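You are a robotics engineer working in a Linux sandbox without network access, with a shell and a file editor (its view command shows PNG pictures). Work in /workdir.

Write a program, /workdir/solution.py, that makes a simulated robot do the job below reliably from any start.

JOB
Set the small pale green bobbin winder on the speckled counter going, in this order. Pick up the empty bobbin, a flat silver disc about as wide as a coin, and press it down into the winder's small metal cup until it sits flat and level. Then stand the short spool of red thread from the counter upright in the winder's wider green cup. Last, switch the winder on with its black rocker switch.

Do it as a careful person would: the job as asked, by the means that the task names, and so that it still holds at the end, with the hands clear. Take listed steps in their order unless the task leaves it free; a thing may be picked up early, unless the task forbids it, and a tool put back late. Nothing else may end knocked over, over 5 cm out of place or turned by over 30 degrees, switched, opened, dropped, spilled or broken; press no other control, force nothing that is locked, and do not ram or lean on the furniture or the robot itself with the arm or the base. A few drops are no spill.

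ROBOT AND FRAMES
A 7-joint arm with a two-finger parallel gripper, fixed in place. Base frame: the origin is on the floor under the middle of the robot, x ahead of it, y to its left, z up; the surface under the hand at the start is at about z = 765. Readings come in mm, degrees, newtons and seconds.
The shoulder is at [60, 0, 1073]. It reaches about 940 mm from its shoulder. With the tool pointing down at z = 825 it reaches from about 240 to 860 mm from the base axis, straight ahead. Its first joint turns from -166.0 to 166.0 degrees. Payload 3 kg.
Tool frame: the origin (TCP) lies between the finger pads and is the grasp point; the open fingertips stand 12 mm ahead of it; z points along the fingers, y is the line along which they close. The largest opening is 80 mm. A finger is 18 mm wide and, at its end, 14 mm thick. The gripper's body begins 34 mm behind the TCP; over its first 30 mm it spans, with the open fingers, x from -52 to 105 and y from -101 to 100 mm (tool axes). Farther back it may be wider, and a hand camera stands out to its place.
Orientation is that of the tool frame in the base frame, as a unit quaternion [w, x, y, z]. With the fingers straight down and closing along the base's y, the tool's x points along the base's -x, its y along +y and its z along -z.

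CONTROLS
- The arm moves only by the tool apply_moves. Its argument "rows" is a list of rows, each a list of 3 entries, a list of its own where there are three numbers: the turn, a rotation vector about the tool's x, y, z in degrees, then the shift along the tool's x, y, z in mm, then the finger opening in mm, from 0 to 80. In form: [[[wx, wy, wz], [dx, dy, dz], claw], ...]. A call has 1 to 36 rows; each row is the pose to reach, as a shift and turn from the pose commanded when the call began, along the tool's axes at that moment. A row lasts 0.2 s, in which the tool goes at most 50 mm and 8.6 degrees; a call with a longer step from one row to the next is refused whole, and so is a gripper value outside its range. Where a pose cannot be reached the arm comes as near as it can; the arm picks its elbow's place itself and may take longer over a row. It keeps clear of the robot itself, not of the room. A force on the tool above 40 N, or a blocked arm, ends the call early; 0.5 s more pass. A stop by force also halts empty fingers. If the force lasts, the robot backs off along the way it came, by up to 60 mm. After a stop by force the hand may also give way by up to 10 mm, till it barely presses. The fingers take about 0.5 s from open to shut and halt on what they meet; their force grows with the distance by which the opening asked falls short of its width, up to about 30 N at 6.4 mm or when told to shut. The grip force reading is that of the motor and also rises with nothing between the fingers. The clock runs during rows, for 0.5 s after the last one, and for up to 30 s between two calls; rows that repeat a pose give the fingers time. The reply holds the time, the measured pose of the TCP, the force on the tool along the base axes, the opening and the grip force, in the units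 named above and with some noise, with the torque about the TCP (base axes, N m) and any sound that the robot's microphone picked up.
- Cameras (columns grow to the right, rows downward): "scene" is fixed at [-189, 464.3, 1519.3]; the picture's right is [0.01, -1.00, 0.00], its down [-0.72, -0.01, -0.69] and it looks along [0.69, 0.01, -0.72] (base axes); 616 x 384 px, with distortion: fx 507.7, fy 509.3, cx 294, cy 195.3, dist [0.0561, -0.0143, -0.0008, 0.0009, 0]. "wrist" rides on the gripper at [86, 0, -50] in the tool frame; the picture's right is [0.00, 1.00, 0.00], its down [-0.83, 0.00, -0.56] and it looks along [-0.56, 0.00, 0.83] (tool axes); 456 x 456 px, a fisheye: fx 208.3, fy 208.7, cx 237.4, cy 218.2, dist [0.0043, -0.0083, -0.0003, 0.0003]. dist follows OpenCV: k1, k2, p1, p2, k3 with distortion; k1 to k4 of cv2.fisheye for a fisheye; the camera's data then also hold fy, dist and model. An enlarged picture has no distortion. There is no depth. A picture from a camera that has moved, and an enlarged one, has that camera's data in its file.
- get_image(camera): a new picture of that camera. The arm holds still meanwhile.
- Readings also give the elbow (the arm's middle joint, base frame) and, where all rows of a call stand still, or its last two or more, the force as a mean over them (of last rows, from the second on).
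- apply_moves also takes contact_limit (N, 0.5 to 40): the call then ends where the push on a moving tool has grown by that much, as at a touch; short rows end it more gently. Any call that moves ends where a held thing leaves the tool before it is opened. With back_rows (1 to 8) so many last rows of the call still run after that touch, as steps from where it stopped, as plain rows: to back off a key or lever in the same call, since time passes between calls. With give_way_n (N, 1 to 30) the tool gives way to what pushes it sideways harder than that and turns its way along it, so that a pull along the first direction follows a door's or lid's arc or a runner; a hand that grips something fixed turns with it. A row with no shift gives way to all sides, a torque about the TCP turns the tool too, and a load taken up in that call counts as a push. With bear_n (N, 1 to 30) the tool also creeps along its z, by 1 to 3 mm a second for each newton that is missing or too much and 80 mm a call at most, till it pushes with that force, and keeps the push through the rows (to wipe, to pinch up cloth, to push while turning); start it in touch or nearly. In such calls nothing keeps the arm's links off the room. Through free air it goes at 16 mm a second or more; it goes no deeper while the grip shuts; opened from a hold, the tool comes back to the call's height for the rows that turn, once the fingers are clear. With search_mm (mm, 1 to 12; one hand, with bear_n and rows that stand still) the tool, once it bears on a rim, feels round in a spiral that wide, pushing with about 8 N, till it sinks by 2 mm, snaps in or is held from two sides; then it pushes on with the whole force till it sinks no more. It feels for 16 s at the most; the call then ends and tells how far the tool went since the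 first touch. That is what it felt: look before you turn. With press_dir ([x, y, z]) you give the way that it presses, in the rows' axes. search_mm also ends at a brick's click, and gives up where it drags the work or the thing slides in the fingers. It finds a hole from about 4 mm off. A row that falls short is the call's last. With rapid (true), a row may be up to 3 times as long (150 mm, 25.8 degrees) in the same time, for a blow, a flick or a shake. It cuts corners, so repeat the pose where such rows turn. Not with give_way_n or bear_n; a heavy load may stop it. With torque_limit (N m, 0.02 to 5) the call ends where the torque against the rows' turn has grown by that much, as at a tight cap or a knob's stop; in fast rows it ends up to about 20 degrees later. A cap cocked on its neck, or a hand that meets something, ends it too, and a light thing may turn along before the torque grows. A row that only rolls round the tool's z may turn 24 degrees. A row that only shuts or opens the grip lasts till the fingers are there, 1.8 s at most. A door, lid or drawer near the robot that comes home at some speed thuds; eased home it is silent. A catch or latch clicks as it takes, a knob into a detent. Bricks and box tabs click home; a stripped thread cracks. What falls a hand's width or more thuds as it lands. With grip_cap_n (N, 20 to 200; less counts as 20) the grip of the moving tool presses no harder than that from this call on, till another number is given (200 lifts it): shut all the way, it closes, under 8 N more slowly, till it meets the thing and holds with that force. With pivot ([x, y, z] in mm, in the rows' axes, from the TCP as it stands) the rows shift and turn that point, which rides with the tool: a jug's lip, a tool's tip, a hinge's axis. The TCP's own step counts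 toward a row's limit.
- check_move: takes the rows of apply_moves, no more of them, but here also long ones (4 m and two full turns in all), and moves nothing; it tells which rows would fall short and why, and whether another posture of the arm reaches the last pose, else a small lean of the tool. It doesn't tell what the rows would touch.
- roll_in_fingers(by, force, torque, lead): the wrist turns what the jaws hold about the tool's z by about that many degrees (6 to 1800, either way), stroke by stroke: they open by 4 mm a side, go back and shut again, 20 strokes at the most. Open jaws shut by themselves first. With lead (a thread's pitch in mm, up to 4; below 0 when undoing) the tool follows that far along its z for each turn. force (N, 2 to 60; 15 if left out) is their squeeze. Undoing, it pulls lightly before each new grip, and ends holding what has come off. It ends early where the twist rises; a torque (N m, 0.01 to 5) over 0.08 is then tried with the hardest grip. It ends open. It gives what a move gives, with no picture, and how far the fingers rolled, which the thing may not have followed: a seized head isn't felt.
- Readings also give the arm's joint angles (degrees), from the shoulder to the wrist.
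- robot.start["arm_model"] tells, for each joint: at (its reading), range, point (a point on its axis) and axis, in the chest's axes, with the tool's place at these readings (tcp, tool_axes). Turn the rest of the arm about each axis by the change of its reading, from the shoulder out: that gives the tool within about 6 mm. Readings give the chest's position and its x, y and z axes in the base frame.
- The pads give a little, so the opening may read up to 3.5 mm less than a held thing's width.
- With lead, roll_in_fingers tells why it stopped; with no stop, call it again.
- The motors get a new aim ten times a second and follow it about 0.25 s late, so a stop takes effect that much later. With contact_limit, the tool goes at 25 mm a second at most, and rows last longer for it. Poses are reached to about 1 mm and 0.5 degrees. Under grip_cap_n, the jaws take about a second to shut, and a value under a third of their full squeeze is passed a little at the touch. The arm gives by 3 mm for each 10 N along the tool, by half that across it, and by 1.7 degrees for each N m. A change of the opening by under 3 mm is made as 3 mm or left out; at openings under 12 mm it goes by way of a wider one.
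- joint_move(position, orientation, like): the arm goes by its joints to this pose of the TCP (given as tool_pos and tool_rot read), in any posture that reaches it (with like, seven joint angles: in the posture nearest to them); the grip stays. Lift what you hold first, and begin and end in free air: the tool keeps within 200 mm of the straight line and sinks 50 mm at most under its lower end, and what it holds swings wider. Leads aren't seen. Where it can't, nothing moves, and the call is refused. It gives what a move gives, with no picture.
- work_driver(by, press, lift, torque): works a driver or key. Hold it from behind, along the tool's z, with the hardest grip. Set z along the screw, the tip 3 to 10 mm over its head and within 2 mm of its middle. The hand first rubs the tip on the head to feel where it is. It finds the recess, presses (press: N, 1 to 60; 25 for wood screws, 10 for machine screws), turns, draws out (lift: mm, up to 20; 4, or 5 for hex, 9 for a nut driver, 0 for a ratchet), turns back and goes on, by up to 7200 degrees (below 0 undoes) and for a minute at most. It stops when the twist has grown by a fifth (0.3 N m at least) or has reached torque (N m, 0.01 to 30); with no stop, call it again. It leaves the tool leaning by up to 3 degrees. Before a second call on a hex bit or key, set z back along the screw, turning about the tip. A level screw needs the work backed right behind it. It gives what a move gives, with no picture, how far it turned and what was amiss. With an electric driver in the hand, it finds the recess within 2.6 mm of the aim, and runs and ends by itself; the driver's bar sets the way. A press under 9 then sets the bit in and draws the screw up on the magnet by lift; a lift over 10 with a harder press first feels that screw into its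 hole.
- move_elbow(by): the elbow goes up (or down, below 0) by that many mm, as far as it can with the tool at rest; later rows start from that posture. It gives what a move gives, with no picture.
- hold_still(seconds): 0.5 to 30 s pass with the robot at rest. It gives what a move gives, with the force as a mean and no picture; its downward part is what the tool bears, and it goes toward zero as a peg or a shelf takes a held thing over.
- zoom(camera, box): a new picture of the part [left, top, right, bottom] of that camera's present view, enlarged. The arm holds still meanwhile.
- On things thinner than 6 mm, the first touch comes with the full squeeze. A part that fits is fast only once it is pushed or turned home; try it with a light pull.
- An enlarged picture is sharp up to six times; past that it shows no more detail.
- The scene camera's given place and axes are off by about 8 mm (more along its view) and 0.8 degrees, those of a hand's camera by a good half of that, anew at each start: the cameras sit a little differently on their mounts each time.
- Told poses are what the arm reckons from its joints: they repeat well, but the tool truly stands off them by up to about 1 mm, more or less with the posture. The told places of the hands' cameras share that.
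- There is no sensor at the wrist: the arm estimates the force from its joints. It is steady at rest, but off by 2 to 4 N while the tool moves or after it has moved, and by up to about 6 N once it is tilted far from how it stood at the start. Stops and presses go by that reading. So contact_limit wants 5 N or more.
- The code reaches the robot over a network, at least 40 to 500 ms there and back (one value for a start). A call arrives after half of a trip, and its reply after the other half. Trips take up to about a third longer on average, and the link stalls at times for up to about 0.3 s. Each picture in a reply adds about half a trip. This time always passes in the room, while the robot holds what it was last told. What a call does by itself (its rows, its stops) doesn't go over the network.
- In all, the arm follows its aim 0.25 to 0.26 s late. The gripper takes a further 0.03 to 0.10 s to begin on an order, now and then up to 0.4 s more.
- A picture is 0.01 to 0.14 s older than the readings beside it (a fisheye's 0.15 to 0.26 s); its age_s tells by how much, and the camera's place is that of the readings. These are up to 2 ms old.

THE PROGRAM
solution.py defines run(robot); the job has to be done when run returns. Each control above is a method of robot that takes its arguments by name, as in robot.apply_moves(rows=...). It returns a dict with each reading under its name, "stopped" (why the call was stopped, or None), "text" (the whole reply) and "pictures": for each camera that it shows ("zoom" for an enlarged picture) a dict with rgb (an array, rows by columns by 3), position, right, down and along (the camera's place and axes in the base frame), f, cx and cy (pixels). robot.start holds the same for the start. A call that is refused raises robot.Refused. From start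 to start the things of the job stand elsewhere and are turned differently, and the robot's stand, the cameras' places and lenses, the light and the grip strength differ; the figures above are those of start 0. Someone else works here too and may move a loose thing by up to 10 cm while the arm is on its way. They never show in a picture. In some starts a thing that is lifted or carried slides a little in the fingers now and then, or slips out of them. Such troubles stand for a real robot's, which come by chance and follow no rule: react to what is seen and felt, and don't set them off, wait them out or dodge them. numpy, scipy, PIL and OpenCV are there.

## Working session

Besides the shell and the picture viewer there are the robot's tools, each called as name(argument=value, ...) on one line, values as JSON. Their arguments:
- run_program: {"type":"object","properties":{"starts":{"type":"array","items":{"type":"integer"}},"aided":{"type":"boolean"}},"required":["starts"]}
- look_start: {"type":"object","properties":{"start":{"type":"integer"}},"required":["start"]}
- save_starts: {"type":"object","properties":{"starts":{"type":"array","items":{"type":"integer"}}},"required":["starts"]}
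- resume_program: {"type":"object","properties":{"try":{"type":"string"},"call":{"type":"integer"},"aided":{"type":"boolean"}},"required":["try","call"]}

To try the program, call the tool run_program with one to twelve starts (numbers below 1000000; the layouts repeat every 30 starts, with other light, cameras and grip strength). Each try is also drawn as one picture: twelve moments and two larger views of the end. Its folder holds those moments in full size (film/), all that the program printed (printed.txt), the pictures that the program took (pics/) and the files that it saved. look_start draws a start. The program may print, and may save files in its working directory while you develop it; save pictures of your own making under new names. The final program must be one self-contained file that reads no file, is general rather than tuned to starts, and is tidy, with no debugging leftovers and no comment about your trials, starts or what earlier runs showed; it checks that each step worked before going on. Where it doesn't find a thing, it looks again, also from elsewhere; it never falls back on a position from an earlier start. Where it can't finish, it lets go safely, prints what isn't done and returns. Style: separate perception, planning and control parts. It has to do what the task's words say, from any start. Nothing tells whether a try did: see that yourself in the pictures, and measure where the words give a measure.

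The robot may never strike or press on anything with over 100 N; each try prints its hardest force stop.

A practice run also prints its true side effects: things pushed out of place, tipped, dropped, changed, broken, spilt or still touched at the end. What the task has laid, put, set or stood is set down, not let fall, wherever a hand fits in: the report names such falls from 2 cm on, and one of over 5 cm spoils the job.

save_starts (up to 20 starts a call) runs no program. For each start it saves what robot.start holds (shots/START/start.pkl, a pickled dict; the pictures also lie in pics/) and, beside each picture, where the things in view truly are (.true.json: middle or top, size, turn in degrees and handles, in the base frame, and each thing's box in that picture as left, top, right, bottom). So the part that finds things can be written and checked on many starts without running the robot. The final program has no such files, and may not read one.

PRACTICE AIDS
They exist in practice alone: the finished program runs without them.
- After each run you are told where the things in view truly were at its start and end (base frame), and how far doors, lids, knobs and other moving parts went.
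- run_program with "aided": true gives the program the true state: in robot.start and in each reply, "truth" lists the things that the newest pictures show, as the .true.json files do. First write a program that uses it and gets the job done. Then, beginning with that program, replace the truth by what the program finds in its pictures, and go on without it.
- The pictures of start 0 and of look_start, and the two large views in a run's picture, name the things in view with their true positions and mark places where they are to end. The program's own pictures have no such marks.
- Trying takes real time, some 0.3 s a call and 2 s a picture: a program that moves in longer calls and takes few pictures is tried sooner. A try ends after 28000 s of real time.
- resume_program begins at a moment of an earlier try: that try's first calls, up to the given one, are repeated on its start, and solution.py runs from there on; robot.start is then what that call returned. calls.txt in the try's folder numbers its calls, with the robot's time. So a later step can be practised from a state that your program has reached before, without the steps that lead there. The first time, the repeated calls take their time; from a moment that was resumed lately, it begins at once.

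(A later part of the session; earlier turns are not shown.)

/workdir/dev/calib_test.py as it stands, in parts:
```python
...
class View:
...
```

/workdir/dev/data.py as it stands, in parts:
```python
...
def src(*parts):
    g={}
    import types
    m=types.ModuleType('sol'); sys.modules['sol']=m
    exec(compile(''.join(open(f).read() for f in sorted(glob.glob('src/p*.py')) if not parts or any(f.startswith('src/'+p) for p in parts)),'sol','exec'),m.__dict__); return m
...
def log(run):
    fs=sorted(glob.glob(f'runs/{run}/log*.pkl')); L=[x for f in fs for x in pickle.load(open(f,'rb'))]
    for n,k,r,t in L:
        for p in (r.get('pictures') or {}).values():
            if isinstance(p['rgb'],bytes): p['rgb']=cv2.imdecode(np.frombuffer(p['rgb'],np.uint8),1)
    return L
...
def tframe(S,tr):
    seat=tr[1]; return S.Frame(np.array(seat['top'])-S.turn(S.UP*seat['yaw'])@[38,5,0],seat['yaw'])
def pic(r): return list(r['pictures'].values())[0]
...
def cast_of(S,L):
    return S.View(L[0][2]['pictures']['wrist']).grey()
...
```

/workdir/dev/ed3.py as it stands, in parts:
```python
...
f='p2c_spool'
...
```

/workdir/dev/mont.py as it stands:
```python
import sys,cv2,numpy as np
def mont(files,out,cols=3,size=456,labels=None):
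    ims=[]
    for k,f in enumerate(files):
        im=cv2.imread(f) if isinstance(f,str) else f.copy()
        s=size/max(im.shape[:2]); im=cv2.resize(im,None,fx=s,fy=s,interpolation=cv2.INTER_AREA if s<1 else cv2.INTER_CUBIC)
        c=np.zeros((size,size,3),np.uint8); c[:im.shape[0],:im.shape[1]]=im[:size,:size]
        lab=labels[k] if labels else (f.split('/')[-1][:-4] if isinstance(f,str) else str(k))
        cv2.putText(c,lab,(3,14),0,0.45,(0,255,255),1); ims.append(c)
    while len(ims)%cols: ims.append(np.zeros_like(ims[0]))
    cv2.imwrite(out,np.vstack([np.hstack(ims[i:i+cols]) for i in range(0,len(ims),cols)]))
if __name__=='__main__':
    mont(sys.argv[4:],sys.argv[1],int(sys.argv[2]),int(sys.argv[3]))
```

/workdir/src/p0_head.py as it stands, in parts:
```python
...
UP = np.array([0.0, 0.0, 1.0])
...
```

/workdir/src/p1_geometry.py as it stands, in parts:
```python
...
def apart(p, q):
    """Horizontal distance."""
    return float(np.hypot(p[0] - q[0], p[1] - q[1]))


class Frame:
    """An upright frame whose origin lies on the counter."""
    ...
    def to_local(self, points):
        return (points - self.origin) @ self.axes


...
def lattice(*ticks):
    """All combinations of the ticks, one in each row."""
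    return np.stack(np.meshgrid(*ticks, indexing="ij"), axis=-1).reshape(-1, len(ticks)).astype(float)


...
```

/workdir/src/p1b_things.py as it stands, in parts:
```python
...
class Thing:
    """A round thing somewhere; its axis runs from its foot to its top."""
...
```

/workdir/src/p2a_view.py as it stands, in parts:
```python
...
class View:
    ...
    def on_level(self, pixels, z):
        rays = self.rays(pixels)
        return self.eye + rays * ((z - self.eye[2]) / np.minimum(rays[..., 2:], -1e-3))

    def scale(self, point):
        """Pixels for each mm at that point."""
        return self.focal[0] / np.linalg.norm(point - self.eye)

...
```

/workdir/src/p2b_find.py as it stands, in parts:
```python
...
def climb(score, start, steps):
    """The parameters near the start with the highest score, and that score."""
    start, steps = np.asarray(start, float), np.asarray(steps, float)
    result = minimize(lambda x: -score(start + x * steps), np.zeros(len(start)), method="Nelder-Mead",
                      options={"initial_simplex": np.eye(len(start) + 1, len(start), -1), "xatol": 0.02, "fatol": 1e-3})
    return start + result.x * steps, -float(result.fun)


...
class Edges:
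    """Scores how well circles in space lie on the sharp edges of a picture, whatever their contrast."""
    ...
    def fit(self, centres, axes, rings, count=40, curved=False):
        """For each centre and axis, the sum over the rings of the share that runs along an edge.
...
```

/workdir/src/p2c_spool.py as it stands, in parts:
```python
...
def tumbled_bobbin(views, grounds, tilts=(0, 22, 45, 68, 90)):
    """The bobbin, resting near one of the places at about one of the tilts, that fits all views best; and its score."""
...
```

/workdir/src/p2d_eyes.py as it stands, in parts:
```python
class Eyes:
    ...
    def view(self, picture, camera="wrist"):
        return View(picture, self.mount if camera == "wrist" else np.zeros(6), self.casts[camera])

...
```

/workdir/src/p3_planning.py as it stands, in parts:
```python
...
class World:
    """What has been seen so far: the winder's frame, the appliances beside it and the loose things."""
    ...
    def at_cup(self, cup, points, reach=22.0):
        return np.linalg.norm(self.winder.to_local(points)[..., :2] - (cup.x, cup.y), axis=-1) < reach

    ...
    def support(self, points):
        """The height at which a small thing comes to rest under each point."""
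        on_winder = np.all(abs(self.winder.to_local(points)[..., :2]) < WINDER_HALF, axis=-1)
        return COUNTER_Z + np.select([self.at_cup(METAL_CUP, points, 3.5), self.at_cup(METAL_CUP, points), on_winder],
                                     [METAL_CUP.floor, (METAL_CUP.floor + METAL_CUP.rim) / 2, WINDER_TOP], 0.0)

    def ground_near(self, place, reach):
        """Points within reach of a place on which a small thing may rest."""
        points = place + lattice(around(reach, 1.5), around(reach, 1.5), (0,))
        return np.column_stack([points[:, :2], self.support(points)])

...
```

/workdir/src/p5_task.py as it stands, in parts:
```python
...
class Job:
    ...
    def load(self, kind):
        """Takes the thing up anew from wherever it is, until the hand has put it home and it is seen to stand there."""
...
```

```bash
cd /workdir && cat dev/edge3.py; echo ------; cat dev/edge4.py; echo -----; cat dev/edge5.py; echo ----; cat dev/edge1.py; ls -la dev/edge1.pkl; cat dev/mkscn.py; cat dev/scn.py
```

```text
from bv import *
from multiprocessing import Pool
cv2.setNumThreads(1)
S=src('p0','p1','p2','p3_'); UP=S.UP
def fit(E,centres,axes,rings,count,cov):
    eye=E.view.eye; top,radius=rings[0]; lower=np.array([z<top for z,_ in rings]); scores=[]
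    axes=axes*np.sign(((eye-centres)*axes).sum(-1,keepdims=True))
    for k in range(0,len(centres),4000):
        centre,axis=centres[k:k+4000],axes[k:k+4000]
        points=S.circles(centre,axis,rings,count); pixels=E.view.project(points).astype(np.float32)
        tx,ty=np.moveaxis(np.roll(pixels,1,axis=2)-np.roll(pixels,-1,axis=2),-1,0)
        field=cv2.remap(E.field,pixels.reshape(len(pixels),-1,2),None,cv2.INTER_LINEAR).reshape(pixels.shape)
        t=np.stack([tx*tx-ty*ty,2*tx*ty],-1)/(tx*tx+ty*ty+1e-9)[...,None]
        t=t-cov*t.mean(axis=2,keepdims=True)
        along=(field*t).sum(-1)
        disc,normal=(centre+top*axis-eye)[:,None,None],axis[...,None,None,:]
        rays=points[:,lower]-eye
        crossing=rays*(disc*normal).sum(axis=3,keepdims=True)/(rays*normal).sum(axis=3,keepdims=True)
        along[:,lower]*=np.linalg.norm(crossing-disc,axis=3)>radius+0.5
        scores.append(along.mean(axis=2).sum(axis=1))
    return np.concatenate(scores)
def joint(views,ground,reach,cov,tilts=((0,360),(22,45),(45,24),(68,15),(90,8))):
    def place(x):
        tilt,yaw=np.radians(x[...,2]),np.radians(x[...,3])
        axis=np.stack([np.sin(tilt)*np.cos(yaw),np.sin(tilt)*np.sin(yaw),np.cos(tilt)],axis=-1)
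        rise=10.3*abs(np.sin(tilt))+5.85*abs(np.cos(tilt))
        return ground+np.stack([x[...,0],x[...,1],rise],axis=-1),axis
    ticks=S.around(reach,1.5); E=[S.Edges(v) for v in views]
    tries=np.vstack([S.lattice(ticks,ticks,(tilt,),range(0,180 if tilt==90 else 360,step)) for tilt,step in tilts])
    rough=sum(fit(S.Edges(v,max(1.4,v.scale(ground))),*place(tries),S.FLANGES,28,cov) for v in views)
    fits=[S.climb(lambda x:sum(fit(e,*place(x[None]),S.FLANGES,60,cov)[0] for e in E),s,(.5,.5,4,4)) for s in tries[np.argsort(-rough)[:5]]]
    x,sc=max(fits,key=lambda f:f[1])
    return S.Thing(S.BOBBIN,*place(x)),sc/len(views),[round(float(fit(e,*place(x[None]),S.FLANGES,60,cov)[0]),2) for e in E]
def aim(v,w):
    p=v.on_level(np.array([227.5,227.5]),765+52)
    return p if w.at_cup(S.METAL_CUP,p,16) else v.on_level(np.array([227.5,227.5]),771)
def groups():
    G=[]
    for k,o in enumerate(D):
        if not o['tag'].endswith('inspect:bobbin'): continue
        v=view(S,o); w=world(S,o); p=aim(v,w)
        if np.linalg.norm(v.eye-p)>200: continue
        if G and G[-1]['run']==o['run'] and S.apart(G[-1]['p'],p)<9 and np.linalg.norm(G[-1]['b']-o['b'])<1.5:
            if all(np.linalg.norm(v.eye-e)>40 for e in G[-1]['eyes']): G[-1]['ks'].append(k); G[-1]['eyes'].append(v.eye)
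        else: G.append(dict(run=o['run'],p=p,b=o['b'],ks=[k],eyes=[v.eye]))
    return [g for g in G if len(g['ks'])>1]
def one(g):
    o=D[g['ks'][0]]; w=world(S,o); vs=[view(S,D[k]) for k in g['ks'][:3]]; s='%s #%d n%d at %s true d%.0f tilt %.0f'%(g['run'],o['i'],len(vs),w.winder.to_local(g['p']).round()[:2],S.apart(g['p'],o['b']),o['tilt'])
    for cov in(0,1):
        t=time.time(); th,sc,each=joint(vs,S.at_height(g['p'],w.support(g['p'])),12,cov)
        s+=' | err %.1f tilt %.0f hd %.0f fit %.2f %s'%(S.apart(th.centre,o['b']),th.tilt,S.heading(th.axis),sc,each)
    return s+' %.0fs'%(time.time()-t)
if __name__=='__main__':
    with Pool(2) as P:
        for s in P.map(one,groups(),1): print(s)
------
from edge3 import *
def passes():
    P=[]
    for k,o in enumerate(D):
        if o['tag'].endswith('scan:bobbin') and 'pick_up' not in o['tag'] and 'let_go' not in o['tag']:
            if P and P[-1][0]==o['run'] and o['i']-P[-1][2]<9: P[-1][1].append(k); P[-1][2]=o['i']
            else: P.append([o['run'],[k],o['i']])
    return [p for p in P if len(p[1])>30]
def one(p):
    run,ks,_=p; o=D[ks[-1]]; w=world(S,o); hints=[]; vs=[]
    at=w.winder; w.appliances=[S.Solid(at,(-900,-130),(-225,200),(0,74)),S.Solid(at,(195,900),(-150,200),(0,97))]
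    for k in ks:
        v=view(S,D[k]); vs.append(v)
        px=S.lattice(np.arange(40,416,3.),np.arange(40,416,3.)); px=px[v.rays(px)[:,2]<-0.3]
        if len(px)<100: continue
        c=v.on_level(px,765+5.85); c=c[w.in_work_area(c)&(w.support(c)==765)]
        if len(c)<100: continue
        c=c[np.argsort(np.linalg.norm(c-c.mean(0),axis=1))]
        hints+=[s for s in S.sharp_spots(v,c) if w.sight_gap(s[1],v.eye)>-4 and w.in_work_area(s[1],35)]
    sc=np.array([sum(s for s,q in hints if S.apart(p,q)<12) for _,p in hints]); c=np.array([p for _,p in hints]); out=[]; t=time.time()
    while sc.max()>0 and len(out)<40:
        p=c[sc.argmax()]; s0=sc.max(); sc[np.linalg.norm(c-p,axis=1)<14]=0
        best={}
        for v in sorted(vs,key=lambda v:v.scale(p)):
            if v.shows(p,14*v.scale(p)) and w.sight_gap(p,v.eye)>-4 and v.scale(p)>0.7: best[tuple(v.eye.round(-1))]=v
        if not best: out.append((0,0,0,s0,len(out),p,0)); continue
        th,f,each=joint(list(best.values()),S.at_height(p,765),7.5,0,((90,8),)); th1,f1,_=joint(list(best.values()),S.at_height(p,765),7.5,1,((90,8),))
        out.append((f,f1,len(best),s0,len(out),th.centre,th.tilt))
    s='%s true tilt %.0f hints %d %.0fs\n'%(run,o['tilt'],len(hints),time.time()-t)
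    for key in(0,1):
        s+='   '+'; '.join('%s%.2f n%d r%d %s'%('TRUE ' if S.apart(x[5],o['b'])<6 else '',x[key],x[2],x[4],at.to_local(x[5]).round()[:2]) for x in sorted(out,key=lambda x:-x[key]*x[2]/(x[2]+1))[:4])+'\n'
    return s
with Pool(2) as P:
    for s in P.map(one,passes(),1): print(s,end='')
-----
from edge3 import *
def one(g):
    o=D[g['ks'][0]]; w=world(S,o); vs=[view(S,D[k]) for k in g['ks'][:3]]
    th,sc,each=joint(vs,S.at_height(g['p'],w.support(g['p'])),12,1)
    top=[fit(S.Edges(v),th.centre[None],th.axis[None],S.FLANGES[:1],60,1)[0] for v in vs]
    return (bool(w.at_cup(S.METAL_CUP,g['p'])),S.apart(g['p'],o['b'])<15,o['tilt']>80,sc,np.mean(top),min(top))
with Pool(2) as P: R=P.map(one,groups(),1)
for key in sorted({r[:3] for r in R}):
    X=np.array([r[3:] for r in R if r[:3]==key]); print('cup,true,edge',key,len(X),'min',X.min(0).round(2),'max',X.max(0).round(2))
----
from bv import *
from multiprocessing import Pool
cv2.setNumThreads(1)
S=src('p0','p1','p2','p3_'); UP=S.UP
def edge_fit(view,ground,reach,edges,rough):
    def place(x):
        centre=ground+np.stack([x[...,0],x[...,1],0*x[...,0]+10.3],-1); yaw=np.radians(x[...,2])
        return centre,np.stack([np.cos(yaw),np.sin(yaw),0*yaw],-1)
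    def averted(x):
        c,a=place(x); return np.maximum(0.2-(S.unit(view.eye-c)*a).sum(-1),0)
    t=S.around(reach,1.5); tries=S.lattice(t,t,range(0,360,8)); tries=tries[averted(tries)==0]
    if not len(tries): return None,0
    r=rough.fit(*place(tries),S.FLANGES,28)
    fits=[S.climb(lambda x:edges.fit(*place(x[None]),S.FLANGES,60)[0]-5*averted(x),s,(.5,.5,4)) for s in tries[np.argsort(-r)[:2]]]
    x,sc=max(fits,key=lambda f:f[1]); return S.Thing(S.BOBBIN,*place(x)),sc
def one(k):
    o=D[k]; v=view(S,o); w=world(S,o); out=[]
    px=S.lattice(np.arange(8,448,3.),np.arange(8,448,3.)); px=px[v.rays(px)[:,2]<-0.3]
    if len(px)<100: return out
    c=v.on_level(px,765+5.85); c=c[w.in_work_area(c)&(w.support(c)==765)]
    if len(c)<100: return out
    c=c[np.argsort(np.linalg.norm(c-c.mean(0),axis=1))]
    pk=S.peaks; S.peaks=lambda a,b,l:pk(a,b,0.05)
    sp=S.sharp_spots(v,c); S.peaks=pk
    e=S.Edges(v); t=time.time()
    for s,p in sp:
        if w.sight_gap(p,v.eye)<-4: continue
        th,sc=edge_fit(v,S.at_height(p,765),7.5,e,S.Edges(v,max(1.4,v.scale(p))))
        if th: out.append((k,s,sc,S.apart(th.centre,o['b']),v.scale(p),S.is_silver(v,th.centre,th.axis),S.heading(th.axis),th.centre,S.unit(v.eye-th.centre)@th.axis))
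    return out
ks=[k for k,o in enumerate(D) if o['tag'].endswith('scan:bobbin')]
t=time.time()
with Pool(2) as P: R=[x for r in P.map(one,ks,8) for x in r]
pickle.dump(R,open('dev/edge1.pkl','wb')); print(len(R),time.time()-t)
for x in R:
    o=D[x[0]]
    if o['tilt']>80 and x[3]<12 and o['run'][:3]!='044': print('T',o['run'],o['i'],'sharp %.2f fit %.2f err %.1f scale %.1f silver %s hd %.0f'%x[1:7],'face %.2f'%x[8])
F=sorted([x for x in R if x[3]>25 and x[5]],key=lambda x:-x[2]); print(len(F),np.percentile([x[2] for x in F],[50,90,99]))
for x in F[:14]: print('F',D[x[0]]['run'],D[x[0]]['i'],'sharp %.2f fit %.2f err %.1f scale %.1f'%x[1:5],world(S,D[x[0]]).winder.to_local(x[7]).round(),'face %.2f'%x[8])
-rw-r--r-- 1 agent agent 644582 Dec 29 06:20 dev/edge1.pkl
"""usage: mkscn.py start:name ...   builds solution.py with a scenario for each start"""
import sys,os; sys.path.insert(0,'dev')
from data import *
CODE={
'spool_wheel':"job.load(BOBBIN); _take(job,SPOOL,-25); _put2(job,(-134,-110),0,-25)",
'bob_wheel':"_take(job,BOBBIN,-25); _put2(job,(-134,-110),0,-25)",
'bob_wheel2':"_take(job,BOBBIN,-25); _put2(job,(-138,-150),0,-25)",
'bob_front':"_take(job,BOBBIN,50); _put2(job,(-200,-237),90,50)",
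'slide':"_slide(job)",
'edge_search':"_take(job,BOBBIN,45); _put(job,(-40,-150),-70,-30,look=False)",
'edge_far':"_take(job,BOBBIN,45); _put(job,(100,-330),-100,-30,look=False)",
'edge_wall':"_take(job,BOBBIN,45); _put(job,(25,-66),-170,-30,look=False)",
'edge_cup':"_take(job,BOBBIN,45); _put(job,(38,5),-150,-30,z=46)",
'edge_top':"_take(job,BOBBIN,45); _put(job,(40,-27),-150,-30,z=43)",
'nudge':"_nudge(job,50,5)",
'nudge2':"job.load(BOBBIN); _nudge(job,50,7); Job.load=(lambda f:lambda j,k:None if k is BOBBIN and not _ST.get('again') and _ST.update(again=1) is None else f(j,k))(Job.load)",
'behind':"_take(job,BOBBIN,10); _put(job,(36,64),0,10,look=False)",
'ontop':"_take(job,BOBBIN,20); _put(job,(40,-28),0,20,z=43,look=False)",
'fallcup':"_take(job,BOBBIN,20); _put(job,(38,5),0,20,z=46,drop=22)",
'rimcup':"_take(job,BOBBIN,20); _put(job,(38,-2),0,20,z=50)",
'ingreen':"_take(job,BOBBIN,20); _put(job,(-35,10),0,20,z=43,drop=14)",
'spool_fall':"job.load(BOBBIN); _take(job,SPOOL,20); _put(job,(-35,10),0,20,z=43,drop=26)",
'spool_rim':"job.load(BOBBIN); _take(job,SPOOL,20); _put(job,(-35,2),0,20,z=58,drop=8)",
'spool_rim2':"job.load(BOBBIN); _take(job,SPOOL,20); _put(job,(-28,14),0,20,z=58,drop=14)",
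'spool_top':"job.load(BOBBIN); _take(job,SPOOL,20); _put(job,(-35,-27),0,20,z=43,drop=20)",
'spool_lie':"job.load(BOBBIN); _take(job,SPOOL,40); _put(job,(-20,-130),-60,-10,drop=15)",
'spool_head':"job.load(BOBBIN); _take(job,SPOOL,40); _put(job,(0,-160),0,-20); job.planner.grips_on_side=lambda t,s,only_righting=False:[(0,Pose(at_height(t.centre,COUNTER_Z+19),y,40)) for y in job.planner.yaws_at(t.centre,heading(t.axis),180.) if t.lean(y)>0]; _take(job,SPOOL,40); del job.planner.grips_on_side; _put(job,(0,-160),-60,-30)",
}
for d in (10,25,45,65,90):
    CODE['b%d'%d]="_take(job,BOBBIN,45); _put(job,(-10,-150),-70,-30); _skew(job,%d)"%d
    CODE['s%d'%d]="job.load(BOBBIN); _take(job,SPOOL,40); _put(job,(-20,-150),-60,-10,drop=15); _skew(job,%d)"%d
for k,(xy,tu) in enumerate([((30,-75),0),((0,-85),-30),((55,-72),30),((-30,-130),-60),((20,-180),-100),((-20,-80),-20),((70,-100),10),((-60,-300),-60),((10,-72),15),((40,-110),-45)]):
    CODE['g%d'%k]="_gather(job,%s,%d)"%(xy,tu)
t=''
for a in sys.argv[1:]:
    k,n=a.split(':'); s=shot(int(k)); t+="    if np.allclose(_LOG[0][2]['tool_pos'],%s,atol=0.6) and np.allclose(_LOG[0][2]['pictures']['scene']['position'],%s,atol=0.6): _say('SCENARIO %s'); %s\n"%(list(s['tool_pos']),np.array(s['pictures']['scene']['position']).tolist(),n,CODE[n])
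open('dev/exp_x.py','w').write('def _prep(job):\n'+t+'_scenario(_prep)\n'); os.system('./build.sh dev/scn.py dev/exp_x.py')

# ---- dev scenarios: put things into awkward places
def _take(job,kind,pitch):
    old=Planner.grips_on_end
    Planner.grips_on_end=lambda s,t,step:[(c-1.1*abs(p.pitch-20),p) for c,p in old(s,t,5) if p.pitch==pitch] or old(s,t,step)
    try:
        for _ in range(5):
            if kind not in job.world.things: job.world.things[kind]=next(filter(None,job.looks_for(kind)))
            if job.pick_up(job.world.things[kind]): break
    finally: Planner.grips_on_end=old
    job.check_load()
def _put(job,xy,turned,pitch,z=0.0,drop=0.0,look=True):
    arm=job.arm; F=job.world.winder; p=F.to_base((*xy,0)); pose=Pose(np.zeros(3),job.planner.facing_winder(p,turned),pitch); th=job.held.carried_by(pose)
    low=min(th.lowest,-tip_drop(pitch)); goal=pose.shifted(at_height(p-th.centre,COUNTER_Z+z-low))
    r=job.planner.route(goal.shifted(UP*max(20,drop)),job.held)
    if r is None:
        r=job.planner.route(goal.shifted(UP*(max(20,drop)+40)),job.held)
        if r is None: raise Unfinished('scenario: no route')
        r=r+[goal.shifted(UP*max(20,drop))]
    job.carry(r)
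    if drop: arm.follow([goal.shifted(UP*drop)],40.)
    else: job.carry([goal.shifted(UP*4)]); arm.touch_down(goal.p[2]-4,6)
    _say('PUT')
    if look: job.let_go()
    else: arm.grip(2*job.held.kind.radius+14); arm.rise(58); job.held=None
def _truth(job,k):
    job.eyes.picture(); return _ST['truth'][k]
def _scenario(prepare):
    survey=Job.survey
    def both(job): survey(job); prepare(job)
    Job.survey=both
def _put2(job,xy,yaw,pitch):
    arm=job.arm; F=job.world.winder; p=F.to_base((*xy,0)); pose=Pose(np.zeros(3),job.planner.facing_winder(p,yaw-90),pitch); th=job.held.carried_by(pose)
    goal=pose.shifted(at_height(p-th.centre,COUNTER_Z-th.lowest)); way=-goal.axes[:,2]
    r=job.planner.route(goal.shifted(way*30+UP*3),job.held)
    if r is None: raise Unfinished('scenario: no route')
    job.carry(r); job.carry([goal.shifted(UP*4)]); arm.touch_down(goal.p[2]-4,6); _say('PUT')
    kind=job.held.kind; job.let_go(); job.world.note(kind,job.world.things.get(kind)); job.go_look(*job.SEARCH_VIEWS[0])
def _skew(job,deg):
    old=Planner.grasp_styles; n=len(job.grasps)
    def st(self,thing):
        if abs(thing.axis[2])<0.3 and not _ST.get('skewed'):
            a=heading(thing.axis)
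            return [([(c,p) for c,p in self.grips_askew(thing) if abs(90-abs(90-abs(wrap(p.yaw-a)))-deg)<3],thing.kind.diagonal+10,np.zeros((1,3)),(False,))]
        return old(self,thing)
    Planner.grasp_styles=st
    g=Arm.grip
    def grip(self,o):
        g(self,o)
        if o==0: _ST['skewed']=True; _say('GRIP w',self.width)
    Arm.grip=grip
def _gather(job,xy,turned):
    _take(job,BOBBIN,-15); _put(job,xy,turned,55,drop=17,look=False)
    w=job.world; middle=w.winder.to_base((20,-180,0))
    job.look_into_cup(BOBBIN)
    for view in job.SEARCH_VIEWS[:4]:
        if job.go_look(*view):
            b=np.array(_ST[BOBBIN]['centre']); _ST['tag']='/scan:bobbin'
            list(job.eyes.tiles(w,middle,300)); b=np.array(_ST[BOBBIN]['centre']); _ST['tag']='/far/inspect:bobbin'; job.eyes.close_up(b+[2,-2,0],32); _ST['tag']=''
    _say('AT',_tr(BOBBIN))
    for turned in(-10,-70,-130,50):
        p=at_height(b,COUNTER_Z+100)
        if job.travel(Pose(p,job.planner.facing_winder(p,turned))):
            job.eyes.inspect(BOBBIN,b+[3,2,0],w,15)
    job.look_into_cup(BOBBIN)
    for turned,pt in((-60,20),(30,20),(0,0),(-100,10)):
        p=w.winder.to_base((38,5,118))
        if job.travel(Pose(p,job.planner.facing_winder(p,turned),pt)): job.eyes.inspect(BOBBIN,w.winder.to_base((38,5,52)),w)
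    raise Unfinished('gathered')
def _nudge(job,x,by):
    arm=job.arm; F=job.world.winder; arm.grip(0); p=F.to_base((x,-75,32)); pose=Pose(p,job.planner.facing_winder(p),10)
    job.travel(pose.shifted(UP*50)); arm.follow([pose],60.); arm.follow([pose.shifted(F.axes[:,1]*(19+by))],15.); arm.follow([pose],40.); arm.rise(60); _say('PUT')
```

```bash
cd /workdir && cat dev/bv.py; cat > dev/e9.py <<'EOF'
# gathers all multi-view examine groups of aided traced runs into dev/exam.pkl
from data import *
S=src('p0','p1','p2','p3_')
G=[]
for d in sorted(glob.glob('runs/0[45]*')):
    run=d[5:]
    if not glob.glob(d+'/log*.pkl') or not os.path.exists(d+'/trace.txt') or 'examine' not in open(d+'/trace.txt').read(): continue
    L=log(run)
    if not L[0][2].get('truth'): continue
    mount=np.load(d+'/mount.npy'); cast=cast_of(S,L); F=tframe(S,L[0][2]['truth']); b=None; cur=None
    for i,(n,k,r,t) in enumerate(L):
        for x in r.get('truth') or []:
            if x['name']=='empty bobbin': b=x
        if not t.endswith('/examine'): cur=None; continue
        if n!='zoom': continue
        v=S.View(pic(r),mount,cast); w=S.World(F)
        p=v.on_level(np.array([227.5,227.5]),765+52)
        if not w.at_cup(S.METAL_CUP,p,16): 
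            p0=v.on_level(np.array([227.5,227.5]),775); p=p if w.support(p)>770 and w.support(p0)>770 else p0
        if cur is None or S.apart(cur['p'],p)>12 or len(cur['pics'])==4:
            cur=dict(run=run,i=i,p=p,pics=[],mount=mount,cast=cast,origin=F.origin,yaw=F.yaw); G.append(cur)
        cur['pics'].append(pic(r)); cur['b']=np.array(b['centre']); cur['tilt']=b['tilt']
pickle.dump(G,open('dev/exam.pkl','wb'))
for g in G: print(g['run'],g['i'],len(g['pics']),'d %.0f'%S.apart(g['p'],g['b']),g['tilt'],S.Frame(g['origin'],g['yaw']).to_local(g['p']).round())
EOF
python dev/e9.py
```

```text
import sys; sys.path.insert(0,'dev')
from data import *
D=pickle.load(open('dev/bobviews.pkl','rb'))
def view(S,o):
    p=dict(o['pic']); p['rgb']=cv2.imdecode(np.frombuffer(p['rgb'],np.uint8),1)
    return S.View(p,o['m'],o['cast'])
def world(S,o):
    w=S.World(S.Frame(*o['F'])); w.appliances=[]; return w
047_start70 147 4 d 5 90 [ -32. -138.   10.]
047_start70 186 3 d 5 90 [ -43. -149.   10.]
047_start70 221 3 d 3 90 [ -42. -150.   10.]
047_start70 257 3 d 3 90 [ -42. -150.   10.]
047_start73 46 4 d 3 0 [42.  2. 52.]
047_start74 149 4 d 1 90 [  -8. -147.   10.]
047_start74 178 4 d 3 90 [  -9. -152.   10.]
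047_start75 85 4 d 11 0 [ 41. -57.  10.]
047_start76 148 4 d 2 90 [  -5. -155.   10.]
047_start76 178 4 d 9 90 [ -10. -153.   10.]
047_start77 72 4 d 1 0 [38.  7. 52.]
047_start78 120 4 d 3 180 [32. 17. 52.]
047_start78 201 4 d 4 0 [33. 17. 52.]
048_start70 147 4 d 1 90 [ -37. -141.   10.]
048_start81 175 4 d 238 90 [ 117. -219.   10.]
048_start81 184 4 d 262 90 [ 169. -221.   10.]
048_start81 193 2 d 161 90 [200.   4.  10.]
048_start81 292 4 d 240 90 [ 115. -222.   10.]
048_start81 301 4 d 262 90 [ 168. -222.   10.]
048_start81 310 4 d 295 90 [-108. -250.   10.]
048_start82 139 4 d 1 90 [ -67. -322.   10.]
048_start85 130 4 d 11 90 [ -18. -142.   10.]
048_start85 160 4 d 4 90 [ -11. -155.   10.]
048_start86 157 1 d 98 90 [ -2. -49.  10.]
048_start86 159 3 d 122 90 [  3. -25.  52.]
048_start86 166 1 d 162 90 [-43.  11.  52.]
048_start86 168 1 d 162 90 [-68.   3.  10.]
048_start86 170 2 d 163 90 [-44.  11.  52.]
048_start86 175 4 d 3 90 [  -7. -144.   10.]
048_start86 205 4 d 0 90 [  -7. -151.   10.]
049_start33 143 4 d 439 6 [ 119. -215.   10.]
049_start33 152 4 d 115 6 [-5. 86. 10.]
049_start33 161 4 d 83 6 [ -4. 127.  10.]
049_start33 169 1 d 392 6 [-161. -196.   10.]
049_start33 171 2 d 321 6 [209.  15.  10.]
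049_start33 175 4 d 202 6 [39. 10. 52.]
049_start33 276 4 d 436 6 [ 119. -212.   10.]
049_start33 285 4 d 115 6 [-3. 86. 10.]
049_start33 294 4 d 409 6 [ 181. -144.   10.]
049_start33 302 1 d 386 6 [-162. -189.   10.]
049_start33 304 4 d 202 6 [38. 10. 52.]
049_start40 20 4 d 473 0 [34.  7. 52.]
049_start40 154 4 d 8 90 [ -82. -108.   10.]
049_start40 183 4 d 2 90 [ -44. -154.   10.]
049_start43 46 4 d 2 0 [39.  7. 52.]
049_start49 143 1 d 24 90 [ 37. -55.  10.]
049_start49 145 3 d 4 90 [ 44. -29.  52.]
049_start51 54 4 d 7 14 [41.  9. 52.]
049_start81 145 4 d 260 90 [ 169. -221.   10.]
049_start81 153 1 d 287 90 [-165. -198.   10.]
049_start81 155 4 d 201 90 [ -85. -154.   10.]
049_start81 164 1 d 88 90 [-49.   3.  52.]
049_start81 166 1 d 121 90 [-82.   9.  10.]
049_start81 168 1 d 123 90 [-79.  38.  10.]
049_start81 170 1 d 102 90 [-53.  50.  10.]
049_start81 173 4 d 4 90 [35.  6. 52.]
049_start81 214 4 d 11 180 [ 37. -56.  10.]
049_start81 239 4 d 3 180 [ 46. -55.  10.]
053_start171 51 4 d 33 90 [  61. -125.   10.]
053_start171 153 1 d 119 90 [ -5. -55.  10.]
053_start171 155 3 d 139 90 [  2. -30.  52.]
053_start171 162 4 d 1 90 [  55. -158.   10.]
053_start171 190 4 d 31 90 [ -36. -300.   10.]
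053_start171 291 4 d 1 90 [ -37. -332.   10.]
053_start171 334 4 d 53 90 [  -4. -190.   10.]
053_start171 436 1 d 189 90 [ -5. -54.  10.]
053_start171 438 3 d 214 90 [  2. -29.  52.]
053_start171 445 4 d 4 90 [  -6. -242.   10.]
053_start171 454 1 d 330 90 [206.   7.  10.]
053_start171 456 3 d 342 90 [212.  17.  10.]
053_start171 463 4 d 256 90 [40.  8. 52.]
053_start171 474 4 d 53 90 [  -4. -191.   10.]
053_start171 575 1 d 188 90 [ -5. -55.  10.]
053_start171 577 3 d 214 90 [  2. -29.  52.]
053_start171 584 4 d 256 90 [40.  8. 52.]
053_start189 83 4 d 1 0 [38.  6. 52.]
053_start190 52 4 d 52 90 [ -81. -234.   10.]
053_start190 151 4 d 1 90 [ -80. -284.   10.]
053_start190 212 4 d 5 180 [39. 10. 52.]
```

```bash
cd /workdir && cat > dev/e10.py <<'EOF'
from data import *
from multiprocessing import Pool
cv2.setNumThreads(1)
S=src('p0','p1','p2','p3_')
G=pickle.load(open('dev/exam.pkl','rb'))
def one(a):
    k,rep=a; g=G[k]; w=S.World(S.Frame(g['origin'],g['yaw'])); w.appliances=[]
    vs=[S.View(p,g['mount'],g['cast']) for p in g['pics']]
    rng=np.random.default_rng(k*10+rep); p=g['p']+[*rng.uniform(-.75,.75,2),0]; t=time.process_time()
    th,sc=S.tumbled_bobbin(vs,w.ground_near(p,13.5))
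    return k,S.apart(th.centre,g['b']),th.tilt,sc,time.process_time()-t
if __name__=='__main__':
    true=[k for k,g in enumerate(G) if S.apart(g['p'],g['b'])<13 and len(g['pics'])>2]
    false=[k for k,g in enumerate(G) if S.apart(g['p'],g['b'])>30 and len(g['pics'])>2]
    with Pool(2) as P: R=P.map(one,[(k,r) for k in true for r in range(3)]+[(k,0) for k in false],1)
    bad=0
    for k in true:
        g=G[k]; tt=min(g['tilt'],180-g['tilt']); rs=[r for r in R if r[0]==k]; b=sum(r[1]>3 or abs(r[2]-tt)>12 for r in rs); bad+=b
        print(g['run'],g['i'],'tilt',tt,' | '.join('err %.1f tilt %.0f sc %.2f'%r[1:4] for r in rs),'BAD'*b)
    print('bad',bad,'of',3*len(true),'time %.1f'%np.mean([r[4] for r in R]))
    print('false',sorted([(round(r[3],2),bool(S.World(S.Frame(G[r[0]]['origin'],G[r[0]]['yaw'])).at_cup(S.METAL_CUP,G[r[0]]['p']))) for r in R if r[0] in false])[::-1])
EOF
time python dev/e10.py
```

```text
047_start70 147 tilt 90 err 0.6 tilt 90 sc 0.82 | err 0.9 tilt 90 sc 0.81 | err 0.7 tilt 88 sc 0.81 
047_start70 186 tilt 90 err 0.9 tilt 90 sc 0.82 | err 0.7 tilt 90 sc 0.81 | err 0.8 tilt 90 sc 0.82 
047_start70 221 tilt 90 err 0.5 tilt 89 sc 0.79 | err 0.3 tilt 90 sc 0.79 | err 0.5 tilt 89 sc 0.80 
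047_start70 257 tilt 90 err 0.7 tilt 89 sc 0.83 | err 0.8 tilt 88 sc 0.82 | err 0.7 tilt 90 sc 0.82 
047_start73 46 tilt 0 err 0.7 tilt 0 sc 0.89 | err 0.6 tilt 3 sc 0.91 | err 0.6 tilt 0 sc 0.89 
047_start74 149 tilt 90 err 1.0 tilt 89 sc 0.86 | err 0.9 tilt 89 sc 0.86 | err 0.9 tilt 89 sc 0.86 
047_start74 178 tilt 90 err 0.7 tilt 89 sc 0.91 | err 0.8 tilt 88 sc 0.92 | err 0.7 tilt 88 sc 0.92 
047_start75 85 tilt 0 err 1.1 tilt 1 sc 0.91 | err 1.2 tilt 3 sc 0.94 | err 0.5 tilt 3 sc 0.92 
047_start76 148 tilt 90 err 0.8 tilt 88 sc 0.74 | err 0.9 tilt 90 sc 0.75 | err 1.1 tilt 89 sc 0.75 
047_start76 178 tilt 90 err 1.5 tilt 90 sc 0.76 | err 1.5 tilt 90 sc 0.77 | err 1.5 tilt 90 sc 0.76 
047_start77 72 tilt 0 err 0.5 tilt 1 sc 0.96 | err 0.4 tilt 1 sc 0.96 | err 0.4 tilt 1 sc 0.96 
047_start78 120 tilt 0 err 1.1 tilt 0 sc 0.81 | err 1.1 tilt 0 sc 0.81 | err 1.1 tilt 0 sc 0.81 
047_start78 201 tilt 0 err 1.2 tilt 0 sc 0.91 | err 1.1 tilt 0 sc 0.92 | err 1.2 tilt 0 sc 0.92 
048_start70 147 tilt 90 err 0.6 tilt 89 sc 0.73 | err 0.8 tilt 88 sc 0.74 | err 1.1 tilt 90 sc 0.72 
048_start82 139 tilt 90 err 0.6 tilt 88 sc 0.80 | err 0.6 tilt 90 sc 0.82 | err 0.6 tilt 90 sc 0.84 
048_start85 130 tilt 90 err 1.4 tilt 88 sc 0.85 | err 1.5 tilt 90 sc 0.83 | err 1.4 tilt 88 sc 0.85 
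048_start85 160 tilt 90 err 0.5 tilt 88 sc 0.61 | err 2.0 tilt 88 sc 0.25 | err 0.8 tilt 90 sc 0.64 
048_start86 175 tilt 90 err 0.4 tilt 89 sc 0.87 | err 0.4 tilt 89 sc 0.87 | err 0.4 tilt 89 sc 0.85 
048_start86 205 tilt 90 err 0.8 tilt 24 sc 0.30 | err 1.9 tilt 90 sc 0.32 | err 0.5 tilt 88 sc 0.53 BAD
049_start40 154 tilt 90 err 1.1 tilt 89 sc 0.78 | err 1.1 tilt 90 sc 0.77 | err 1.2 tilt 90 sc 0.78 
049_start40 183 tilt 90 err 1.5 tilt 87 sc 0.86 | err 1.8 tilt 90 sc 0.88 | err 1.6 tilt 87 sc 0.85 
049_start43 46 tilt 0 err 0.8 tilt 0 sc 1.11 | err 0.9 tilt 0 sc 1.12 | err 0.9 tilt 0 sc 1.12 
049_start49 145 tilt 90 err 2.1 tilt 90 sc 0.68 | err 2.1 tilt 90 sc 0.69 | err 2.1 tilt 90 sc 0.68 
049_start51 54 tilt 14 err 0.9 tilt 13 sc 1.00 | err 1.5 tilt 13 sc 0.94 | err 0.9 tilt 11 sc 0.97 
049_start81 173 tilt 90 err 1.7 tilt 89 sc 0.92 | err 1.7 tilt 89 sc 0.92 | err 1.1 tilt 48 sc 0.59 BAD
049_start81 214 tilt 0 err 1.5 tilt 3 sc 0.95 | err 1.7 tilt 4 sc 0.95 | err 2.0 tilt 0 sc 0.95 
049_start81 239 tilt 0 err 1.4 tilt 5 sc 0.95 | err 1.8 tilt 1 sc 0.95 | err 1.9 tilt 2 sc 0.96 
053_start171 162 tilt 90 err 0.9 tilt 88 sc 0.74 | err 0.9 tilt 88 sc 0.74 | err 0.9 tilt 88 sc 0.74 
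053_start171 291 tilt 90 err 1.0 tilt 89 sc 0.63 | err 1.1 tilt 88 sc 0.66 | err 1.3 tilt 88 sc 0.67 
053_start171 445 tilt 90 err 0.5 tilt 23 sc 0.29 | err 1.3 tilt 20 sc 0.30 | err 1.6 tilt 20 sc 0.28 BADBADBAD
053_start189 83 tilt 0 err 0.9 tilt 1 sc 0.84 | err 0.5 tilt 1 sc 0.87 | err 0.3 tilt 0 sc 0.85 
053_start190 151 tilt 90 err 1.2 tilt 89 sc 0.72 | err 0.8 tilt 90 sc 0.75 | err 1.3 tilt 88 sc 0.74 
053_start190 212 tilt 0 err 1.3 tilt 0 sc 1.05 | err 1.2 tilt 1 sc 1.06 | err 1.3 tilt 2 sc 1.06 
bad 5 of 99 time 1.9
false [(0.58, True), (0.55, True), (0.53, True), (0.47, True), (0.47, True), (0.39, False), (0.39, False), (0.37, False), (0.36, False), (0.27, False), (0.17, False), (0.16, False), (0.15, False), (0.14, False), (0.13, False), (0.08, False), (0.08, False), (0.08, False), (0.08, False), (0.06, False), (0.06, False), (0.06, False), (0.06, False), (0.06, False), (0.06, False), (0.06, False), (0.06, False), (0.05, False)]
real	2m3.692s
user	3m52.620s
sys	0m10.757s
```

```bash
cd /workdir && cat > dev/e11.py <<'EOF'
from data import *
from multiprocessing import Pool
cv2.setNumThreads(1)
S=src('p0','p1','p2','p3_'); UP=S.UP; B=S.BOBBIN
G=pickle.load(open('dev/exam.pkl','rb'))
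def place(x):
    tilt, yaw = np.radians(x[..., 3:4]), np.radians(x[..., 4:])
    axis = np.concatenate([np.sin(tilt) * np.cos(yaw), np.sin(tilt) * np.sin(yaw), np.cos(tilt)], axis=-1)
    return x[..., :3] + UP * (B.radius * abs(np.sin(tilt)) + B.height / 2 * abs(np.cos(tilt))), axis
def score(all_edges, x, count):
    (centres, axes), total = place(x), 0.0
    for edges in all_edges:
        facing = np.sign(((edges.view.eye - centres) * axes).sum(axis=1, keepdims=True) + 1e-9)
        total += edges.fit(centres, axes * facing, S.FLANGES, count, curved=True)
    return total
def tb(views,grounds,var):
    def refined(start):
        return S.climb(lambda x: score(sharp, x[None], 60)[0] - 0.03 * abs(x[2] - start[2]), start, (0.5, 0.5, 1, 4, 4))
    sharp=[S.Edges(v) for v in views]; tilts=(0,22,45,68,90)
    tries=np.array([(*g,t,y) for t in tilts for y in (np.arange(0,180,var['ystep']) if t==90 else np.linspace(0,360,1+t//3,endpoint=False)) for g in grounds])
    blurred=[S.Edges(v,max(1.4,var['blur']*v.scale(grounds[0]))) for v in views]
    rough=score(blurred,tries,28)
    if var['mode']=='top': starts=tries[np.argsort(-rough)[:5]]
    elif var['mode']=='each':
        starts=[tries[np.where(tries[:,3]==t,rough,-9).argmax()] for t in tilts]+list(tries[np.argsort(-np.where(tries[:,3]==90,rough,-9))[1:3]])
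    elif var['mode']=='cloud':
        top=tries[np.argsort(-rough)[:var['n']]]
        cloud=(top[:,None]+S.lattice((-.5,0,.5),(-.5,0,.5),(0,),(0,),(-4,0,4))).reshape(-1,5)
        starts=cloud[np.argsort(-score(sharp,cloud,40))[:4]]
    x,total=max(map(refined,starts),key=lambda f:f[1]); c,a=place(x)
    return S.Thing(B,c,a*np.sign(a[2])),total/max(len(views),2)
def one(a):
    k,rep,var=a; g=G[k]; w=S.World(S.Frame(g['origin'],g['yaw'])); w.appliances=[]
    vs=[S.View(p,g['mount'],g['cast']) for p in g['pics']]
    rng=np.random.default_rng(k*10+rep); p=g['p']+[*rng.uniform(-.75,.75,2),0]; t=time.process_time()
    th,sc=tb(vs,w.ground_near(p,13.5),var)
    return k,S.apart(th.centre,g['b']),th.tilt,sc,time.process_time()-t
if __name__=='__main__':
    hard=[k for k,g in enumerate(G) if (g['run'],g['i']) in [('048_start85',160),('048_start86',205),('049_start81',173),('053_start171',445),('053_start171',291),('049_start51',54)]]
    with Pool(2) as P:
        for var in [dict(ystep=6,blur=1,mode='top'),dict(ystep=6,blur=.6,mode='top'),dict(ystep=6,blur=1,mode='each'),dict(ystep=6,blur=.6,mode='each'),dict(ystep=6,blur=1,mode='cloud',n=150),dict(ystep=6,blur=.6,mode='cloud',n=150)]:
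            R=P.map(one,[(k,r,var) for k in hard for r in range(4)],1); print(var,'time %.1f'%np.mean([r[4] for r in R]))
            for k in hard: print('   ',G[k]['run'],G[k]['i'],' | '.join('%.1f t%.0f %.2f'%r[1:4] for r in R if r[0]==k))
EOF
time python dev/e11.py
```

```text
{'ystep': 6, 'blur': 1, 'mode': 'top'} time 2.0
    048_start85 160 0.3 t90 0.65 | 0.6 t90 0.57 | 0.8 t90 0.58 | 0.7 t90 0.63
    048_start86 205 0.8 t24 0.30 | 0.4 t28 0.28 | 0.4 t22 0.30 | 0.6 t90 0.57
    049_start51 54 0.9 t13 1.00 | 1.5 t13 0.94 | 0.9 t11 0.97 | 0.7 t13 1.05
    049_start81 173 1.7 t89 0.92 | 1.7 t89 0.92 | 1.1 t48 0.59 | 1.7 t89 0.92
    053_start171 291 1.1 t89 0.64 | 1.8 t90 0.66 | 1.1 t90 0.63 | 1.3 t88 0.67
    053_start171 445 0.5 t23 0.29 | 1.3 t20 0.30 | 0.7 t87 0.51 | 0.6 t22 0.31
{'ystep': 6, 'blur': 0.6, 'mode': 'top'} time 2.0
    048_start85 160 0.3 t90 0.65 | 0.8 t87 0.58 | 0.8 t90 0.64 | 0.6 t90 0.64
    048_start86 205 0.8 t90 0.56 | 0.8 t88 0.56 | 0.6 t89 0.58 | 0.6 t90 0.57
    049_start51 54 0.7 t13 1.05 | 1.2 t11 1.03 | 0.9 t15 0.99 | 0.7 t13 1.05
    049_start81 173 1.7 t89 0.92 | 1.7 t89 0.92 | 1.7 t89 0.92 | 1.7 t89 0.92
    053_start171 291 1.1 t89 0.64 | 1.8 t90 0.66 | 1.7 t90 0.65 | 1.3 t88 0.67
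    053_start171 445 1.7 t88 0.60 | 1.3 t88 0.53 | 1.2 t89 0.53 | 0.1 t88 0.45
{'ystep': 6, 'blur': 1, 'mode': 'each'} time 2.3
    048_start85 160 0.3 t90 0.65 | 0.6 t90 0.57 | 0.8 t90 0.58 | 0.7 t90 0.63
    048_start86 205 0.8 t90 0.56 | 0.7 t89 0.58 | 0.6 t89 0.58 | 0.6 t90 0.57
    049_start51 54 1.5 t13 0.94 | 1.5 t13 0.94 | 1.1 t12 0.96 | 1.0 t12 1.00
    049_start81 173 1.7 t89 0.92 | 1.7 t89 0.92 | 1.7 t89 0.91 | 1.7 t89 0.92
    053_start171 291 1.7 t89 0.64 | 1.8 t90 0.66 | 1.1 t90 0.63 | 1.3 t88 0.67
    053_start171 445 0.5 t23 0.29 | 0.3 t90 0.44 | 0.7 t87 0.51 | 0.1 t88 0.45
{'ystep': 6, 'blur': 0.6, 'mode': 'each'} time 1.9
    048_start85 160 0.3 t90 0.65 | 0.7 t88 0.57 | 0.7 t90 0.63 | 0.7 t90 0.63
    048_start86 205 0.5 t87 0.55 | 0.8 t88 0.56 | 0.6 t89 0.58 | 0.6 t90 0.57
    049_start51 54 1.5 t13 0.94 | 1.5 t13 0.94 | 1.1 t12 0.96 | 0.7 t13 1.05
    049_start81 173 1.7 t89 0.92 | 1.7 t89 0.92 | 1.7 t89 0.92 | 1.7 t89 0.92
    053_start171 291 1.7 t89 0.64 | 1.5 t88 0.64 | 1.7 t90 0.65 | 1.3 t88 0.67
    053_start171 445 1.7 t88 0.60 | 1.3 t88 0.53 | 1.2 t89 0.53 | 1.4 t90 0.55
{'ystep': 6, 'blur': 1, 'mode': 'cloud', 'n': 150} time 1.8
    048_start85 160 0.8 t90 0.64 | 0.3 t90 0.65 | 0.8 t90 0.64 | 0.7 t90 0.63
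    048_start86 205 0.6 t90 0.57 | 0.6 t89 0.57 | 0.6 t89 0.57 | 0.6 t89 0.58
    049_start51 54 0.8 t13 1.02 | 0.8 t13 1.04 | 1.0 t12 0.99 | 0.8 t13 1.03
    049_start81 173 1.7 t89 0.92 | 1.7 t89 0.92 | 1.7 t89 0.92 | 1.7 t89 0.92
    053_start171 291 1.5 t88 0.64 | 1.3 t88 0.67 | 1.7 t89 0.65 | 1.3 t88 0.67
    053_start171 445 0.7 t86 0.53 | 1.1 t90 0.53 | 1.4 t90 0.55 | 0.7 t86 0.53
{'ystep': 6, 'blur': 0.6, 'mode': 'cloud', 'n': 150} time 1.9
    048_start85 160 0.8 t90 0.64 | 0.6 t90 0.64 | 0.6 t90 0.64 | 0.6 t90 0.64
    048_start86 205 0.6 t90 0.57 | 0.6 t89 0.57 | 0.6 t89 0.57 | 0.6 t89 0.58
    049_start51 54 0.8 t13 1.02 | 0.8 t13 1.04 | 1.0 t12 0.99 | 0.8 t13 1.03
    049_start81 173 1.7 t89 0.92 | 1.7 t89 0.92 | 1.7 t89 0.92 | 1.7 t89 0.92
    053_start171 291 1.5 t88 0.64 | 1.3 t88 0.67 | 1.7 t89 0.65 | 1.3 t88 0.67
    053_start171 445 1.4 t90 0.55 | 0.7 t86 0.53 | 1.3 t89 0.53 | 1.1 t87 0.52
real	2m26.335s
user	4m35.483s
sys	0m10.068s
```

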